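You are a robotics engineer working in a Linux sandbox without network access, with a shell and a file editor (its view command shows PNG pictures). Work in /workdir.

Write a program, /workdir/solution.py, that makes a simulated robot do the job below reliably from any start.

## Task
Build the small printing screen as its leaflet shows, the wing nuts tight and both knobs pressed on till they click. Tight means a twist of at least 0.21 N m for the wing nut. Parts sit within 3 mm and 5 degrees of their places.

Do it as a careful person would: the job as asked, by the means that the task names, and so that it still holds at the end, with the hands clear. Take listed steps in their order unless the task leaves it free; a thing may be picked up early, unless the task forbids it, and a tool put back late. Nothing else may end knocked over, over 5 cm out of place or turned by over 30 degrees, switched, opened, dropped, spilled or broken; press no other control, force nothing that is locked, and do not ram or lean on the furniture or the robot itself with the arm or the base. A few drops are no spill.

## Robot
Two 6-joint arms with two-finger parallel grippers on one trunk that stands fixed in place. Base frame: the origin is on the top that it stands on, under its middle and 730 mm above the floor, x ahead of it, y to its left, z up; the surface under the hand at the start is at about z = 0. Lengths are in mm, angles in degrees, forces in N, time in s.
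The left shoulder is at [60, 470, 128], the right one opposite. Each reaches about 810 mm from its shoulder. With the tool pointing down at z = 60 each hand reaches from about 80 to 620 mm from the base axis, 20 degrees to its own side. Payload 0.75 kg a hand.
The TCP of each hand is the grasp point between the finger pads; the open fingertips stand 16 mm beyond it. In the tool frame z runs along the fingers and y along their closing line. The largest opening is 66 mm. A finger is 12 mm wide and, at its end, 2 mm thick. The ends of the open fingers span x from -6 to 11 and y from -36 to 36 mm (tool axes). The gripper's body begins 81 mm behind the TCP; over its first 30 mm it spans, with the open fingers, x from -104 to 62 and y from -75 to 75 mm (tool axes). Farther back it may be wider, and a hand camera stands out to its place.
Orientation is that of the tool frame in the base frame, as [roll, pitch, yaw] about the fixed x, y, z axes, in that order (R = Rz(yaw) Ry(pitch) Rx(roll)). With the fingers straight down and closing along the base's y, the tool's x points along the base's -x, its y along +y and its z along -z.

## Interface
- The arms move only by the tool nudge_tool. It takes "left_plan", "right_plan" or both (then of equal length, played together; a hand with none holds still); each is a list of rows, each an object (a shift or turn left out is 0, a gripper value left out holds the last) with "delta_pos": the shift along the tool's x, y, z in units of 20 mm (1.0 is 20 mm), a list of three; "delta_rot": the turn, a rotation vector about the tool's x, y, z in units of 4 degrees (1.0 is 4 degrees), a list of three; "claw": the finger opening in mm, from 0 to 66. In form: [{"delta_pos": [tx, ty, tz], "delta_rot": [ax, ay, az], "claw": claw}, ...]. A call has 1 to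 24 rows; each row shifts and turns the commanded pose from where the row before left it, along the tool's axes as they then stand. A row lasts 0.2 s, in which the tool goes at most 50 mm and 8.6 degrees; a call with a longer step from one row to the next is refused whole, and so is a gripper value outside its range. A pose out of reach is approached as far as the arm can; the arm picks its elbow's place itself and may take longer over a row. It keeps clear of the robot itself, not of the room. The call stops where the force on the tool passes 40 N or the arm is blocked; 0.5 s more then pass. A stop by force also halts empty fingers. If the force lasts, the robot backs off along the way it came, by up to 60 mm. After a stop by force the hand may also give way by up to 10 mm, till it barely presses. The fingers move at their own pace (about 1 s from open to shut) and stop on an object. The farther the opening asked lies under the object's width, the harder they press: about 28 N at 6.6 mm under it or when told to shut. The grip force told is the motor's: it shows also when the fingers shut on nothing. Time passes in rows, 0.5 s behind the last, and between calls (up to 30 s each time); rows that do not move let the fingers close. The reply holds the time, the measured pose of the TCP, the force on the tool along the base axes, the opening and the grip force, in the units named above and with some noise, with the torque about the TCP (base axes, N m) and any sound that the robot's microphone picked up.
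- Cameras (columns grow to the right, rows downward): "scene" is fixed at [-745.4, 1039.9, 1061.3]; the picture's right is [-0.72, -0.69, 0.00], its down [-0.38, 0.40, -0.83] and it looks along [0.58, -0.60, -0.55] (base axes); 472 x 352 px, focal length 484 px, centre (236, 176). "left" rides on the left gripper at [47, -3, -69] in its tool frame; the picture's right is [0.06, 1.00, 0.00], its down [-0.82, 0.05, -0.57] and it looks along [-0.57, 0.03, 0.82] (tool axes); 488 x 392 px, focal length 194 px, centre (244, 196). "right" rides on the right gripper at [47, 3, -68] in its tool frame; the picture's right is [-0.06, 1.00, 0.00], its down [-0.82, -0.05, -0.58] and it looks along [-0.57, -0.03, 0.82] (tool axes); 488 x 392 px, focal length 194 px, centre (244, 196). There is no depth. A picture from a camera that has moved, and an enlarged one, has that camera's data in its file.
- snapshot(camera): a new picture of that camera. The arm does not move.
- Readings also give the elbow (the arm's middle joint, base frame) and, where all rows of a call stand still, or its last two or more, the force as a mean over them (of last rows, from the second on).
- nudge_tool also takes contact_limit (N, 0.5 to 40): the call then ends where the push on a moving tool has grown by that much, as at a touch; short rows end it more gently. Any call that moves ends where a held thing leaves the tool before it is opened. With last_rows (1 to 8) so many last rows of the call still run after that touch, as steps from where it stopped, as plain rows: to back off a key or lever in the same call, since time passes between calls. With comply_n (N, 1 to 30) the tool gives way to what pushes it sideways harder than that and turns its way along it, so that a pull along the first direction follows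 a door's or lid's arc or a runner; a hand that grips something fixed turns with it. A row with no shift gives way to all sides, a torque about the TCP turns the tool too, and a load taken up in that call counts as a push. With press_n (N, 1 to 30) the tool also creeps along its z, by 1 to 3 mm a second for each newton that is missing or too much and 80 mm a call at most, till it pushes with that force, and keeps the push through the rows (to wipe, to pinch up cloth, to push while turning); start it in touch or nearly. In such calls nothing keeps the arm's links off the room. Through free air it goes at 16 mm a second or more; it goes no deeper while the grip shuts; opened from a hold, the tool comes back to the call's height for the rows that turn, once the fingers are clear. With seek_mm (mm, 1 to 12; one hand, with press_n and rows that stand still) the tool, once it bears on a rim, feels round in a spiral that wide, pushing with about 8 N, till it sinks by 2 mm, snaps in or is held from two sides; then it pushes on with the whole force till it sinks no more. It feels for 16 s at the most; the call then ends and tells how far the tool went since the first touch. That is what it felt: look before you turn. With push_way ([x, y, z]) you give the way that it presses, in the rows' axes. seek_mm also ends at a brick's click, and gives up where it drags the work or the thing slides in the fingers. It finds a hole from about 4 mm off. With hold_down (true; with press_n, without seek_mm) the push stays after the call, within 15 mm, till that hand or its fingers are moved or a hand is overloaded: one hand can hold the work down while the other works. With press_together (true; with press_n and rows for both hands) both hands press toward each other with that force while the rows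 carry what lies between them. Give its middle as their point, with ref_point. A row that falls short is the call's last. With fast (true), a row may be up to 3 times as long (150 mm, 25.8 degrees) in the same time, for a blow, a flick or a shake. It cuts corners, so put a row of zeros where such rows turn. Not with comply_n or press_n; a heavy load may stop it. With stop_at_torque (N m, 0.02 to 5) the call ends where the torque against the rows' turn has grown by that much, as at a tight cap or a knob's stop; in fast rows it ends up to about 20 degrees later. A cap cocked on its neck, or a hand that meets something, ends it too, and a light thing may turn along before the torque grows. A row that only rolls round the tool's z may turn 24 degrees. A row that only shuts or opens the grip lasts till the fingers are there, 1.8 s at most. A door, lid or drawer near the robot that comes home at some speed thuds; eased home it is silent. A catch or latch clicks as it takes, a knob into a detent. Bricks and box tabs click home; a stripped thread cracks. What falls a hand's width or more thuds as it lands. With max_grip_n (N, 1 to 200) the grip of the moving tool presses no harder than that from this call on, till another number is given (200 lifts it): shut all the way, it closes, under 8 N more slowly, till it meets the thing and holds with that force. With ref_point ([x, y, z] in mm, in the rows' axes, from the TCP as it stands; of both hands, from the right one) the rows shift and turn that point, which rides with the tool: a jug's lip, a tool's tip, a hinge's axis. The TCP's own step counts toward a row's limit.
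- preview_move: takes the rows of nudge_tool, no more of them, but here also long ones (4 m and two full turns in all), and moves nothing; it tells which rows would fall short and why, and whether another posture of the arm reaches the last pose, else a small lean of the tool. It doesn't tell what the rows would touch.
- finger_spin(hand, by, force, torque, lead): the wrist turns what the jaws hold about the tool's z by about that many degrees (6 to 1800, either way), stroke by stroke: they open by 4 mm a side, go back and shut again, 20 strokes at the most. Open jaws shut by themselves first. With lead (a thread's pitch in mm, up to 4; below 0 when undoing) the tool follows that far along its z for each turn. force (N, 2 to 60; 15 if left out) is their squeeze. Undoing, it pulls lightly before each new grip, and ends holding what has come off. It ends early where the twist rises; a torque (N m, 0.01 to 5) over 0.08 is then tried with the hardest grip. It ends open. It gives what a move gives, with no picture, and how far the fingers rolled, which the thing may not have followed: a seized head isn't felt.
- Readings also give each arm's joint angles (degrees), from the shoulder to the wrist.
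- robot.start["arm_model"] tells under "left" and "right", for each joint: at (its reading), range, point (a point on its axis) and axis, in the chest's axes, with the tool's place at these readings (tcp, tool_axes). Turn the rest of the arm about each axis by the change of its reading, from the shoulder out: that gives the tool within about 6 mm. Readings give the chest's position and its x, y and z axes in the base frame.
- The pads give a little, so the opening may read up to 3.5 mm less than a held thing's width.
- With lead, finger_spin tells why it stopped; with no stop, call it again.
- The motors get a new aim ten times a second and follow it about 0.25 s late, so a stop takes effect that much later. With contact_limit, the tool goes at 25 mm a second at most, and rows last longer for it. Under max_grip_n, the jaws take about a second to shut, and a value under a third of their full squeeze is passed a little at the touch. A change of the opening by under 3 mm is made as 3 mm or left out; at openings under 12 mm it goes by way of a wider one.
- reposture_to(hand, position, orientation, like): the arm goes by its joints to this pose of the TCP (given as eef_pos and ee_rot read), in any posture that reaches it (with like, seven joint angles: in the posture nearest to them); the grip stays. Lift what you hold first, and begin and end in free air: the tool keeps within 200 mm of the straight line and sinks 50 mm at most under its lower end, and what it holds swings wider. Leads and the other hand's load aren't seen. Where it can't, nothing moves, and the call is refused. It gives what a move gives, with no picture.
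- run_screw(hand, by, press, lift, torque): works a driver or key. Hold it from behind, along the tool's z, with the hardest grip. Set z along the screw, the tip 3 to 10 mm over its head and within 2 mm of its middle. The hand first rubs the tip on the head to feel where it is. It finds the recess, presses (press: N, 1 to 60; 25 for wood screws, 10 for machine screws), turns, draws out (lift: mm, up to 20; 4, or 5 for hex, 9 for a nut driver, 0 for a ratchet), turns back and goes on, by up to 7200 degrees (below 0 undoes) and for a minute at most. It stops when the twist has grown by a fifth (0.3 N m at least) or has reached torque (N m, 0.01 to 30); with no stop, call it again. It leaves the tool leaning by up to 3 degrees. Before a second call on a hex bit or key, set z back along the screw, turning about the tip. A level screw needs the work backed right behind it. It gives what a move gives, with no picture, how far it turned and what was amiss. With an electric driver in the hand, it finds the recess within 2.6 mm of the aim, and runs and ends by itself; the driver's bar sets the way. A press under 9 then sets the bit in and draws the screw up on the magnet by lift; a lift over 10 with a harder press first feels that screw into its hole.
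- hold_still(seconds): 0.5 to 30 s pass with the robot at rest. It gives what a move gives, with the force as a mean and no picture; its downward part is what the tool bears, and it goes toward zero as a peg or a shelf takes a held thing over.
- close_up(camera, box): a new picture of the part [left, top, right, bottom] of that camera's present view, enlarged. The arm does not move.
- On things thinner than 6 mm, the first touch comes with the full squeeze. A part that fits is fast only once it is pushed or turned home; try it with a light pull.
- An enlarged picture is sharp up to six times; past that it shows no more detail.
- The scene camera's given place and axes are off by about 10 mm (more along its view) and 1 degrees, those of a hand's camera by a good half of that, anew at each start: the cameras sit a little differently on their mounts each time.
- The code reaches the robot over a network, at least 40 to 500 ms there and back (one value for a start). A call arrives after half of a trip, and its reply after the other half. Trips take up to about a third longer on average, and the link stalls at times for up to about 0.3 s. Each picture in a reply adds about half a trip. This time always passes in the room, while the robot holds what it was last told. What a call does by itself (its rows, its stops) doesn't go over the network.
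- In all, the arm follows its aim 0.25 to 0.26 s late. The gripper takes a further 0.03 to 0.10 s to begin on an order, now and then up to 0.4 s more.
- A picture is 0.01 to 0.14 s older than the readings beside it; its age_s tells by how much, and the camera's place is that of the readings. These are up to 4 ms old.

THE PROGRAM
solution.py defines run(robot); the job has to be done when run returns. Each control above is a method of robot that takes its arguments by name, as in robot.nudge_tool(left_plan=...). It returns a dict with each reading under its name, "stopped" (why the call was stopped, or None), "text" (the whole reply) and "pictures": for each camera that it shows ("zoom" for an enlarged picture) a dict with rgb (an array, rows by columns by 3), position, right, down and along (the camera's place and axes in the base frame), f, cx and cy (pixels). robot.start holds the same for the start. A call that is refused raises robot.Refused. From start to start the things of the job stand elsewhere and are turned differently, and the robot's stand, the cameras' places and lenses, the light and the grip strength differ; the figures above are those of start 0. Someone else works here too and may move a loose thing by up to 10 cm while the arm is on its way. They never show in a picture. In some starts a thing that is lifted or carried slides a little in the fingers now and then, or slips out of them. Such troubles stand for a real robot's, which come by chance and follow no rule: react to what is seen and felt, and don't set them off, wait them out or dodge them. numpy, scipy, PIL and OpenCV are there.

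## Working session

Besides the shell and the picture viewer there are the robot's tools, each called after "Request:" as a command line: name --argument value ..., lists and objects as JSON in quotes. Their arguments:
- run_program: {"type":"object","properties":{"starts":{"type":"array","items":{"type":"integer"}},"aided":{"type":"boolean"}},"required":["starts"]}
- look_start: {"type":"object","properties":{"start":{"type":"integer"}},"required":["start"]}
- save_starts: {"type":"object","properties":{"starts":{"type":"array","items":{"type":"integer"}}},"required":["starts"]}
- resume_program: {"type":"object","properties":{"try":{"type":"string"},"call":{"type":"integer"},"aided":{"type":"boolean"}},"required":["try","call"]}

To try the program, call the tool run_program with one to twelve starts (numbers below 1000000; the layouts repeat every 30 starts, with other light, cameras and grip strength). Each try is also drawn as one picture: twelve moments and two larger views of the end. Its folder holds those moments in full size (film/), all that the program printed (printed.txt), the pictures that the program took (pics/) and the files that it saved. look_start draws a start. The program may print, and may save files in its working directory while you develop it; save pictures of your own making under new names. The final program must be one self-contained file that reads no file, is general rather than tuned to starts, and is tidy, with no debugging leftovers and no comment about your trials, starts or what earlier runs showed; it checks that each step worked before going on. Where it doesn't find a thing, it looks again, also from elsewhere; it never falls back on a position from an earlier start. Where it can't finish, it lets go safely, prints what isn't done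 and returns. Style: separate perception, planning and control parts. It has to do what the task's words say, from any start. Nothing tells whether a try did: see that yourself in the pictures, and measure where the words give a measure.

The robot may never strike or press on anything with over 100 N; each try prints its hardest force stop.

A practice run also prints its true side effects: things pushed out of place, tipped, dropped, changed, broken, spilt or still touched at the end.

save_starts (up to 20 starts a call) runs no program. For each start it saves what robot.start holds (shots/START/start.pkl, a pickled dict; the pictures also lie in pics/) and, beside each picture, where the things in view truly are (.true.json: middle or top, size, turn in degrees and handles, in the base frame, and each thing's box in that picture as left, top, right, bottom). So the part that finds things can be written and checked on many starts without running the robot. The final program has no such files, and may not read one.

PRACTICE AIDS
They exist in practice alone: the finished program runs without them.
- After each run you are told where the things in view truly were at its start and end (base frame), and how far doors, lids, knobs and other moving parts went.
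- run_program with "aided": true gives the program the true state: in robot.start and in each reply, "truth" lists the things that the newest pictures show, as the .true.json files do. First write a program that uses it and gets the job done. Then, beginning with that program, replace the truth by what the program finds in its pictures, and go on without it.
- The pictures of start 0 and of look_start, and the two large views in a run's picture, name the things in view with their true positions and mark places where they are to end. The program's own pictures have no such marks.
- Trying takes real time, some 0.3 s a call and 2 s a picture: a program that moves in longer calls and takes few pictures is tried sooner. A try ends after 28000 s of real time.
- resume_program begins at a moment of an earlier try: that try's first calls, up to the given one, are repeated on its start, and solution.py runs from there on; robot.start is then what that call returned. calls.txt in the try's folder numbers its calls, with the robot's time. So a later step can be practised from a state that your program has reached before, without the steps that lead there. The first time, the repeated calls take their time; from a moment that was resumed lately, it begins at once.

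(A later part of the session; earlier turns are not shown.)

```bash
cd /workdir; wc -l src/*.py; ls dev; ls runs | tail -20; cat src/a_geometry.py src/b_models.py src/b_parts.py
```

```text
   174 src/a_geometry.py
   193 src/b_models.py
   147 src/b_parts.py
   143 src/c_edges.py
   118 src/d_calibration.py
    48 src/e_detect.py
   130 src/e_map.py
    95 src/e_stock.py
   136 src/f_paths.py
   132 src/g_grips.py
   302 src/g_plan.py
   225 src/h_arm.py
   450 src/i_skills.py
   233 src/j_job.py
  2526 total
build.py
bundle.py
bundle2.py
det1.py
det2.py
dims.py
dims2.py
dims3.py
dv.py
ed.py
fing.pkl
fitall.py
fitarm.py
fitfing.py
fits.pkl
jl.py
jl2.py
jl3.py
jl4.py
jl5.py
jl6.py
jl7.py
jl8.py
ks.py
layouts.py
leaf.pkl
lib0.py
mont.py
mos.py
mounts.pkl
mounts.py
n.sh
plot.py
probe.pkl
q.py
q2.py
rp.py
sol.py
t1.py
t_bar.py
t_dead.py
t_fing.py
t_knob.py
t_nut1.py
t_nut2.py
t_nut3.py
t_probe.py
t_rep.py
t_resume.py
t_seek.py
t_servo.py
t_start.py
t_survey.py
t_views.py
t_wash.py
vis0.py
world.py
wrap.py
025_start0
026_start0
027_start0
028_start0
029_start0
030_start0
031_start0
032_start0
033_start0
034_start0
035_start0
036_start0
037_start3
038_start3
039_start3
040_start3
041_start0
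041_start1
042_start0
043_start0
"""Builds the small printing screen: bars, washers, wing nuts and knobs go on the stencil panel.

Parts of this file, in order: geometry, part models, perception, planning, control, the job.
Lengths are in mm, angles in degrees, poses are 4x4 matrices in the base frame.
"""
import copy
import functools
import itertools

import cv2
import numpy as np
from scipy.ndimage import map_coordinates
from scipy.optimize import least_squares
from scipy.spatial import ConvexHull
from scipy.spatial.transform import Rotation

# ======================================================================================
# Geometry and arm kinematics
# ======================================================================================


def rot_x(a):
    c, s = np.cos(np.radians(a)), np.sin(np.radians(a))
    return np.array([[1, 0, 0], [0, c, -s], [0, s, c]])


def rot_y(a):
    c, s = np.cos(np.radians(a)), np.sin(np.radians(a))
    return np.array([[c, 0, s], [0, 1, 0], [-s, 0, c]])


def rot_z(a):
    c, s = np.cos(np.radians(a)), np.sin(np.radians(a))
    return np.array([[c, -s, 0], [s, c, 0], [0, 0, 1]])


def rot_of(vector):
    return Rotation.from_rotvec(np.array(vector, float), degrees=True).as_matrix()


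def vector_of(R):
    return Rotation.from_matrix(R).as_rotvec(degrees=True)


def pose(R=None, p=(0, 0, 0)):
    T = np.eye(4)
    if R is not None:
        T[:3, :3] = R
    T[:3, 3] = p
    return T


def shift(x=0.0, y=0.0, z=0.0):
    return pose(None, (x, y, z))


def flat_pose(x, y, yaw, z=0.0):
    return pose(rot_z(yaw), (x, y, z))


def twist(v):
    """The pose of a rotation vector and a shift."""
    return pose(rot_of(v[:3]), v[3:6])


def inverse(T):
    return pose(T[:3, :3].T, -T[:3, :3].T @ T[:3, 3])


def apply(T, X):
    return np.asarray(X, float) @ T[:3, :3].T + T[:3, 3]


def blend(A, B, t):
    R = A[:3, :3] @ rot_of(t * vector_of(A[:3, :3].T @ B[:3, :3]))
    return pose(R, A[:3, 3] + t * (B[:3, 3] - A[:3, 3]))


def pose_error(goal, T):
    """The shift and the turn (base axes) that lead from T to the goal."""
    return np.r_[goal[:3, 3] - T[:3, 3], vector_of(goal[:3, :3] @ T[:3, :3].T)]


def heading(v):
    return float(np.degrees(np.arctan2(v[1], v[0])))


def yaw_of(T):
    return heading(T[:3, 0])


def levelled(T, z=None):
    return flat_pose(T[0, 3], T[1, 3], yaw_of(T), T[2, 3] if z is None else z)


def tilt_of(T):
    return float(np.degrees(np.arccos(np.clip(T[2, 2], -1, 1))))


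def wrap(a, period=360.0):
    return (a + period / 2) % period - period / 2


def norm(v):
    return float(np.linalg.norm(v))


def unit(v):
    return v / (np.linalg.norm(v, axis=-1, keepdims=True) + 1e-12)


def tool_pose(p, yaw, lean=0.0):
    """Fingers down, camera looking toward `yaw`; a positive lean lowers the camera's side."""
    return pose(rot_z(yaw) @ rot_y(180.0 - lean), p)


SHOULDER = {"left": np.array([60.0, 470.0, 128.0]), "right": np.array([60.0, -470.0, 128.0])}
UPPER_ARM, ELBOW_OFFSET, FOREARM, HAND = 305.85, 11.227, 300.0, 199.8
JOINT_LOW = np.array([-170.0, -98.0, 24.0, -170.0, 12.0, -171.0])
JOINT_HIGH = np.array([170.0, 66.0, 170.0, 170.0, 122.0, 171.0])
JOINT_SIGN = {"left": np.array([-1, 1, 1, -1, 1, -1]), "right": np.ones(6)}


def chain(side, q):
    """The tool's pose, and a point and the axis of each joint."""
    base = rot_z(q[0])
    shoulder = SHOULDER[side]
    elbow = shoulder + base @ rot_y(q[1] + ELBOW_OFFSET)[:, 2] * UPPER_ARM
    fore = base @ rot_y(q[1] + q[2])
    wrist = elbow + fore[:, 2] * FOREARM
    bent = fore @ rot_z(q[3]) @ rot_y(q[4])
    points = np.array([shoulder, shoulder, elbow, wrist, wrist, wrist])
    axes = np.array([base[:, 2], base[:, 1], base[:, 1], fore[:, 2], bent[:, 1], bent[:, 2]])
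    return pose(bent @ rot_z(q[5]), wrist + bent[:, 2] * HAND), points, axes


def forward(side, q):
    return chain(side, q)[0]


def solve_joints(side, T):
    """The elbow-up joint angles for a tool pose, or None beyond the arm's length."""
    w = T[:3, 3] - T[:3, 2] * HAND - SHOULDER[side]
    cosine = (w @ w - UPPER_ARM ** 2 - FOREARM ** 2) / (2 * UPPER_ARM * FOREARM)
    if abs(cosine) > 1:
        return None
    bend = np.arccos(cosine)
    upper = np.arctan2(np.hypot(w[0], w[1]), w[2]) - np.arctan2(
        FOREARM * np.sin(bend), UPPER_ARM + FOREARM * cosine)
    q = [heading(w), np.degrees(upper) - ELBOW_OFFSET, np.degrees(bend) + ELBOW_OFFSET]
    M = (rot_z(q[0]) @ rot_y(q[1] + q[2])).T @ T[:3, :3]
    return np.array(q + [heading(M[:, 2]), tilt_of(M), heading((-M[2, 0], M[2, 1]))])


def within_limits(q, margin=0.0):
    return q is not None and bool(np.all(q > JOINT_LOW + margin) and np.all(q < JOINT_HIGH - margin))


def jacobian(side, q):
    """Shift (mm) and turn (degrees) of the tool for each degree of each joint."""
    T, points, axes = chain(side, q)
    return np.vstack([np.radians(np.cross(axes, T[:3, 3] - points)).T, axes.T])


def gravity_load(side, q):
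    """About the torque (N m) that the arm's weight puts on each joint."""
    T, points, axes = chain(side, q)
    masses = ((0.3 * points[1] + 0.7 * points[2], 0.8, 2), ((points[2] + points[3]) / 2, 0.85, 3),
              (points[3] + 85 * T[:3, 2], 0.8, 6))
    load = np.zeros(6)
    for centre, mass, joints in masses:
        arm = centre - points[:joints]
        load[:joints] += 9.81e-3 * mass * (arm[:, 0] * axes[:joints, 1] - arm[:, 1] * axes[:joints, 0])
    return load
# ======================================================================================
# Part models: convex pieces and drawn lines, to be matched with edges in the pictures
# ======================================================================================


class Solid:
    """A convex hull whose edges are rounded by adding a ball to it."""

    def __init__(self, points, rounding=0.0, crease=1.0, weight=1.0):
        points = np.asarray(points, float)
        hull = ConvexHull(points)
        normals = hull.equations[:, :3]
        self.planes = np.unique(np.round(hull.equations, 5), axis=0) - [0, 0, 0, rounding]
        self.edges = []
        for face, neighbours in enumerate(hull.neighbors):
            for corner, other in enumerate(neighbours):
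                flatness = normals[face] @ normals[other]
                if other > face and flatness < 0.99999:
                    a, b = points[np.delete(hull.simplices[face], corner)]
                    self.edges.append((a, b, normals[face], normals[other], rounding,
                                       weight, weight * crease * (flatness < 0.85)))

    def hides(self, eye, X, margin):
        """Which of the points lie behind or in this solid, grown by the margin."""
        at_eye = self.planes[:, :3] @ eye + self.planes[:, 3] - margin
        rate = (X - eye) @ self.planes[:, :3].T
        t = -at_eye / np.where(np.abs(rate) < 1e-9, 1e-9, rate)
        enter = np.where(rate < 0, t, 0).max(1)
        return enter < np.where(rate >= 0, t, 1).min(1)

    def faces_touched(self, X):
        depth = X @ self.planes[:, :3].T + self.planes[:, 3]
        return (depth.max(1) < 0.05) * (depth > -1.2).sum(1)


class Line:
    """An outline on a face, such as a hole or a print."""

    planes = None

    def __init__(self, points, normal=(0, 0, 1), weight=1.0, closed=True):
        normal = unit(np.array(normal, float))
        ends = np.roll(points, -1, 0) if closed else points[1:]
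        self.edges = [(a, b, normal, normal, 0.0, weight, weight) for a, b in zip(points, ends)]


def moved(piece, T):
    """A copy of a solid or a line at another pose."""
    other, R = copy.copy(piece), T[:3, :3]
    other.edges = [(apply(T, a), apply(T, b), R @ n1, R @ n2, *rest) for a, b, n1, n2, *rest in piece.edges]
    if piece.planes is not None:
        other.planes = piece.planes @ inverse(T)
    return other


class Model:
    def __init__(self, pieces):
        self.pieces = pieces
        self.solids = [(k, piece) for k, piece in enumerate(pieces) if piece.planes is not None]
        rows = []
        for k, piece in enumerate(pieces):
            for a, b, *rest in piece.edges:
                cuts = np.linspace(a, b, int(norm(b - a) / 6) + 2)
                rows += [(p, q, *rest, k) for p, q in zip(cuts, cuts[1:])]
        (self.a, self.b, self.n1, self.n2, self.rounding, self.outline_weight, self.crease_weight,
         self.owner) = (np.array(column) for column in zip(*rows))

    def lowest(self, T):
        return float((apply(T, self.a)[:, 2] - self.rounding).min())

    def hides(self, eye, X, margin):
        hidden = np.zeros(len(X), bool)
        for _, solid in self.solids:
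            hidden |= solid.hides(eye, X, margin)
        return hidden

    def edges_seen_from(self, eye):
        """Ends, weights and pieces of the outlines and creases that face the eye."""
        ray = eye - (self.a + self.b) / 2
        front1 = (self.n1 * ray).sum(1) + self.rounding > 0
        front2 = (self.n2 * ray).sum(1) + self.rounding > 0
        outline = front1 != front2
        slant = np.minimum((self.n1 * unit(ray)).sum(1), (self.n2 * unit(ray)).sum(1))
        weight = np.where(outline, self.outline_weight, self.crease_weight * (slant > 0.12))
        out = unit(self.n1 + self.n2)
        across = unit(np.cross(self.b - self.a, ray))
        across *= np.sign((across * out).sum(1, keepdims=True))
        bulge = np.where(outline[:, None], across, out) * self.rounding[:, None]
        keep = weight > 0
        return (self.a + bulge)[keep], (self.b + bulge)[keep], weight[keep], self.owner[keep]

    def self_hidden(self, eye, X, owner):
        hidden = np.zeros(len(X), bool)
        for k, solid in self.solids:
            other = owner != k
            drawn = np.array([piece.planes is None for piece in self.pieces])[owner]
            hidden |= other & solid.hides(eye, X, -0.1)
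            hidden |= other & ~drawn & (solid.faces_touched(X) == 1)
        return hidden


def circle(radius, z, x=0.0, y=0.0, sides=32):
    a = np.radians(np.arange(sides) * 360 / sides)
    return np.c_[x + radius * np.cos(a), y + radius * np.sin(a), np.full(sides, z)]


def turned(profile, x=0.0, y=0.0, sides=32, **style):
    """A body of revolution from (radius, height) pairs."""
    return Solid(np.vstack([circle(r, z, x, y, sides) for r, z in profile]), **style)


def box(half_x, half_y, low, high, rounding=0.0, x=0.0, y=0.0, **style):
    r = rounding
    corners = itertools.product((x + r - half_x, x + half_x - r), (y + r - half_y, y + half_y - r),
                                (low + r, high - r))
    return Solid(list(corners), rounding, **style)


def flat(points, z):
    return np.c_[np.array(points, float), np.full(len(points), z)]


def rectangle(half_x, half_y):
    return np.array([(half_x, half_y), (-half_x, half_y), (-half_x, -half_y), (half_x, -half_y)], float)


STUDS = rectangle(116, 86)
PANEL_TOP, PRINT_TOP, STUD_TOP = 2.0, 1.2, 30.2
BAR_HEIGHT, PEG_HEIGHT, WASHER_HEIGHT = 20.0, 12.0, 2.5
LEAVES = [[(3.3, -42.2), (30.3, -37.1), (43.5, -17.7), (19.2, -21.5)],
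          [(3.3, -19.2), (25.8, -14.3), (36.9, 5.1), (16.2, 1.2)],
          [(3.4, 3.5), (21.2, 8.4), (30.3, 27.9), (13.3, 24.2)],
          [(3.3, 26.2), (16.5, 31.2), (23.6, 50.7), (10.5, 47.0)]]
NUT_WING = [(5.1, 1.3), (10.8, 3), (16.5, 11.3), (16.3, 15), (15.4, 17.1), (13.7, 18), (10.5, 17.9), (9.3, 17.2), (5, 7.5)]
WING_TIPS = np.array([(16.5, 0, 13), (-16.5, 0, 13)])


def stud(x=0.0, y=0.0, base=0.0):
    """A stud, with heights counted from `base` above the table."""
    return turned([(3, PANEL_TOP - base), (3, STUD_TOP - 1.7 - base), (2, STUD_TOP - base)], x, y, 24, crease=0.3)


def peg(foot):
    return turned([(4, foot), (4, foot + PEG_HEIGHT - 1), (3, foot + PEG_HEIGHT)], sides=24, crease=0.3)


def panel_model():
    leaves = [Line(flat(np.array(leaf) * (mirror, 1), PRINT_TOP)) for leaf in LEAVES for mirror in (1, -1)]
    outlines = [Line(flat(rectangle(130, 100), PANEL_TOP), weight=0.4), Line(flat(rectangle(102, 72), PANEL_TOP - 0.1))]
    return Model(outlines + leaves + [stud(x, y) for x, y in STUDS])


def bar_model(half, low, *extras):
    """A bar whose lapped ends keep the ten millimetres above `low`."""
    pieces = [box(half - 28.9, 14, 0, BAR_HEIGHT, 0.5, crease=0.4), *extras]
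    for way in (1, -1):
        pieces += [box(14.45, 14, low, low + 10, 0.5, way * (half - 14.45), crease=0.4),
                   Line(circle(3.8, low + 10, way * (half - 14)), weight=3),
                   Line(circle(3.8, low, way * (half - 14)), (0, 0, -1), 3)]
    return Model(pieces)


def washer_model():
    return Model([turned([(11, 0), (11, WASHER_HEIGHT)], sides=48, crease=0.6), Line(circle(3.35, WASHER_HEIGHT))])


def nut_model():
    wings = [Solid([(mirror * x, y, z) for x, z in NUT_WING for y in (-1.3, 1.3)], crease=0.2) for mirror in (1, -1)]
    return Model([turned([(7, 0), (7, 8)], crease=0.5), Line(circle(3.1, 0), (0, 0, -1), 0.5),
                  Line(circle(3.1, 8), weight=0.5)] + wings)


def knob_model():
    return Model([turned([(8.9, 0), (8.9, 17.2)], crease=0), turned([(10.7, 19.5), (10.7, 26.7)], rounding=3.3, crease=0)])


PANEL = panel_model()
FINGERTIP, PAD_MIDDLE = 15.5, 3.5
FINGER_OUTLINE = np.array([(12.95, 12.7, -8), (8.43, 1.56, 16.05), (8.61, -0.06, 15.46),
                           (-1.23, -0.15, 15.25), (-9.65, 2.23, -8)])
FINGER = Model([Solid([(8.5, 1.6, 16), (8.6, 0, 15.5), (-1.2, -0.1, 15.3), (-1.2, 1.6, 16),
                       (22.5, 36, -58), (22.5, 7, -58), (-28, 7.3, -58), (-28, 36, -58)]),
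                Solid([(x, y, z) for x, z in ((20, -33), (29, -46), (33, -60), (33, -75), (-28, -75), (-28, -58))
                       for y in (7, 36)])])


def finger_outlines(gap):
    return Model([Line((FINGER_OUTLINE + (0, gap / 2, 0)) * (1, side, 1), (1, 0, -1), closed=False)
                  for side in (1, -1)])


def finger_blockers(tool, gap):
    return [(FINGER, tool @ np.diag([1.0, side, 1, 1]) @ shift(y=gap / 2), 0.7) for side in (1, -1)]
# ======================================================================================
# The kinds of parts, their places on the panel, and what is known about the table
# ======================================================================================


class Kind:
    """A kind of part.

    Its seats are poses on the panel. The pins that it goes on are given in a seat's frame, and `drop`
    is the height over the seat at which it meets their tips. Besides upright it can rest in the given
    stances, and it rights itself when it is let go with a tilt of up to `topple`.
    """

    def __init__(self, name, model, size, seats, pins, drop, stances=(), topple=0):
        self.name, self.model, self.seats = name, model, seats
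        self.pins, self.drop, self.topple = Model(pins), drop, topple
        self.size = np.array(size, float)
        self.middle = np.array([0, 0, size[2] / 2])
        self.corners = np.array(list(itertools.product((-0.5, 0.5), (-0.5, 0.5), (0, 1)))) * self.size
        self.stances = [self.resting(R) for R in (np.eye(3), *stances)]

    def resting(self, R):
        """The pose with this orientation that has its middle over the origin and touches the height 0."""
        return pose(R, (*-(R @ self.middle)[:2], -self.model.lowest(pose(R))))


FRAME_TOP = PANEL_TOP + BAR_HEIGHT
WASHER_TOP = FRAME_TOP + WASHER_HEIGHT
LONG_BAR = Kind("long bar", bar_model(130, 0), (260, 28, 20), [shift(0, y, PANEL_TOP) for y in (86, -86)],
                [stud(x, 0, PANEL_TOP) for x in (116, -116)], STUD_TOP - PANEL_TOP,
                [rot_x(90), rot_x(-90), rot_x(180)], 45)
SHORT_BAR = Kind("short bar", bar_model(100, 10, peg(BAR_HEIGHT)), (200, 28, 32),
                 [flat_pose(x, 0, 90, PANEL_TOP) for x in (116, -116)],
                 [stud(x, 0, PANEL_TOP) for x in (86, -86)], STUD_TOP - PANEL_TOP - 10, [rot_x(90), rot_x(-90)], 45)
WASHER = Kind("washer", washer_model(), (22, 22, WASHER_HEIGHT), [shift(x, y, FRAME_TOP) for x, y in STUDS],
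              [stud(base=FRAME_TOP)], STUD_TOP - FRAME_TOP, topple=45)
NUT = Kind("wing nut", nut_model(), (33, 14, 18), [shift(x, y, WASHER_TOP) for x, y in STUDS],
           [stud(base=WASHER_TOP)], STUD_TOP - WASHER_TOP, [rot_x(90), rot_x(180)], 27)
KNOB = Kind("knob", knob_model(), (28, 28, 30), [shift(x, 0, FRAME_TOP) for x in (116, -116)],
            [peg(0)], PEG_HEIGHT, [rot_x(90), rot_x(180)], 15)
BARS, SMALL_PARTS = (LONG_BAR, SHORT_BAR), (WASHER, NUT, KNOB)
LEAFLET_ORDER = BARS + SMALL_PARTS
RAIL_TOP = 17.0


class Part:
    """One part: loose, or on a seat of the panel, and there perhaps made fast."""

    def __init__(self, kind, T, seen=True):
        self.kind, self.pose, self.seen_closely = kind, T, seen
        self.seat, self.fast = None, False

    @property
    def middle(self):
        return apply(self.pose, self.kind.middle)

    @property
    def upright(self):
        return tilt_of(self.pose) < 20

    def blocks(self):
        """Upright boxes round the part: each the pose of its foot, half length, half width and top."""
        T, corners = self.pose, self.kind.corners
        foot = flat_pose(*self.middle[:2], yaw_of(T) if abs(T[2, 0]) < 0.9 else 0)
        boxes = []
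        if self.kind is SHORT_BAR:
            corners = np.minimum(corners, (np.inf, np.inf, BAR_HEIGHT))
            tip = apply(T, (0, 0, BAR_HEIGHT + PEG_HEIGHT - 4))
            boxes.append((shift(*tip[:2]), 5, 5, tip[2] + 4))
        corners = apply(inverse(foot) @ T, corners)
        if not self.seen_closely:
            return [(foot, 17, 17, corners[:, 2].max())]
        low, high = corners.min(0), corners.max(0)
        return [(foot @ shift(*(low + high)[:2] / 2), *(high - low)[:2] / 2, high[2])] + boxes

    def outline(self):
        """Points on the table round the part's edge."""
        foot, half_x, half_y, _ = self.blocks()[0]
        along = np.linspace(-half_x, half_x, int(half_x / 8) + 2)
        return apply(foot, [(x, y, 0) for x in along for y in (-half_y, half_y)])


def gap_to_blocks(X, blocks):
    """How far the points stay beside or above the boxes."""
    if not len(blocks) or not len(X):
        return np.inf
    feet, half_x, half_y, top = (np.array(column) for column in zip(*blocks))
    Y = (X[None, :, :2] - feet[:, None, :2, 3]) @ feet[:, :2, :2]
    beside = np.abs(Y) - np.c_[half_x, half_y][:, None]
    beside = np.linalg.norm(np.maximum(beside, 0), axis=2) + np.minimum(beside.max(2), 0)
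    return float(np.maximum(beside, X[:, 2] - top[:, None]).min())


def panel_block(T):
    return T, 130, 100, PANEL_TOP


class Scene:
    """The panel, the parts, the washers' rest, and a map of the distance to all other things on the table."""

    def __init__(self):
        self.panel, self.rest, self.elbow_room = None, None, None
        self.parts = []

    def move_panel(self, T):
        for part in self.mounted():
            part.pose = T @ inverse(self.panel) @ part.pose
        self.panel = T

    def seat_pose(self, kind, seat):
        return self.panel @ kind.seats[seat]

    def loose(self, kind=None):
        return [part for part in self.parts if part.seat is None and kind in (None, part.kind)]

    def mounted(self, kind=None):
        return [part for part in self.parts if part.seat is not None and kind in (None, part.kind)]

    def open_seats(self, kind):
        taken = [part.seat for part in self.mounted(kind)]
        return [seat for seat in range(len(kind.seats)) if seat not in taken]

    def unfinished_seats(self, kind):
        finished = [part.seat for part in self.mounted(kind) if part.fast]
        return [seat for seat in range(len(kind.seats)) if seat not in finished]

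    def blocks(self, without=()):
        blocks = [(self.panel @ shift(x, y), 3, 3, STUD_TOP) for x, y in STUDS]
        return blocks + [block for part in self.parts if part not in without for block in part.blocks()]

    def blockers(self, without=()):
        return [(part.kind.model, part.pose, 0.5) for part in self.parts if part not in without and part.seen_closely]

    def assembly(self):
        """The model of the panel with its bars and washers, and those parts."""
        parts = [part for part in self.mounted() if part.kind in (*BARS, WASHER)]
        pieces = [moved(piece, part.kind.seats[part.seat]) for part in parts for piece in part.kind.model.pieces]
        return Model(PANEL.pieces + pieces), parts

    def floor_under(self, p, without=()):
        """The height of whatever lies under a point."""
        floors = [panel_block(self.panel)]
        floors += [part.blocks()[0] for part in self.parts if part.kind in BARS and part not in without]
        if self.rest is not None:
            floors.append((self.rest, 75, 55, RAIL_TOP))
        point = np.array([[p[0], p[1], -1e3]])
        return max([0.0] + [floor[3] for floor in floors if gap_to_blocks(point, [floor]) <= 0])
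```

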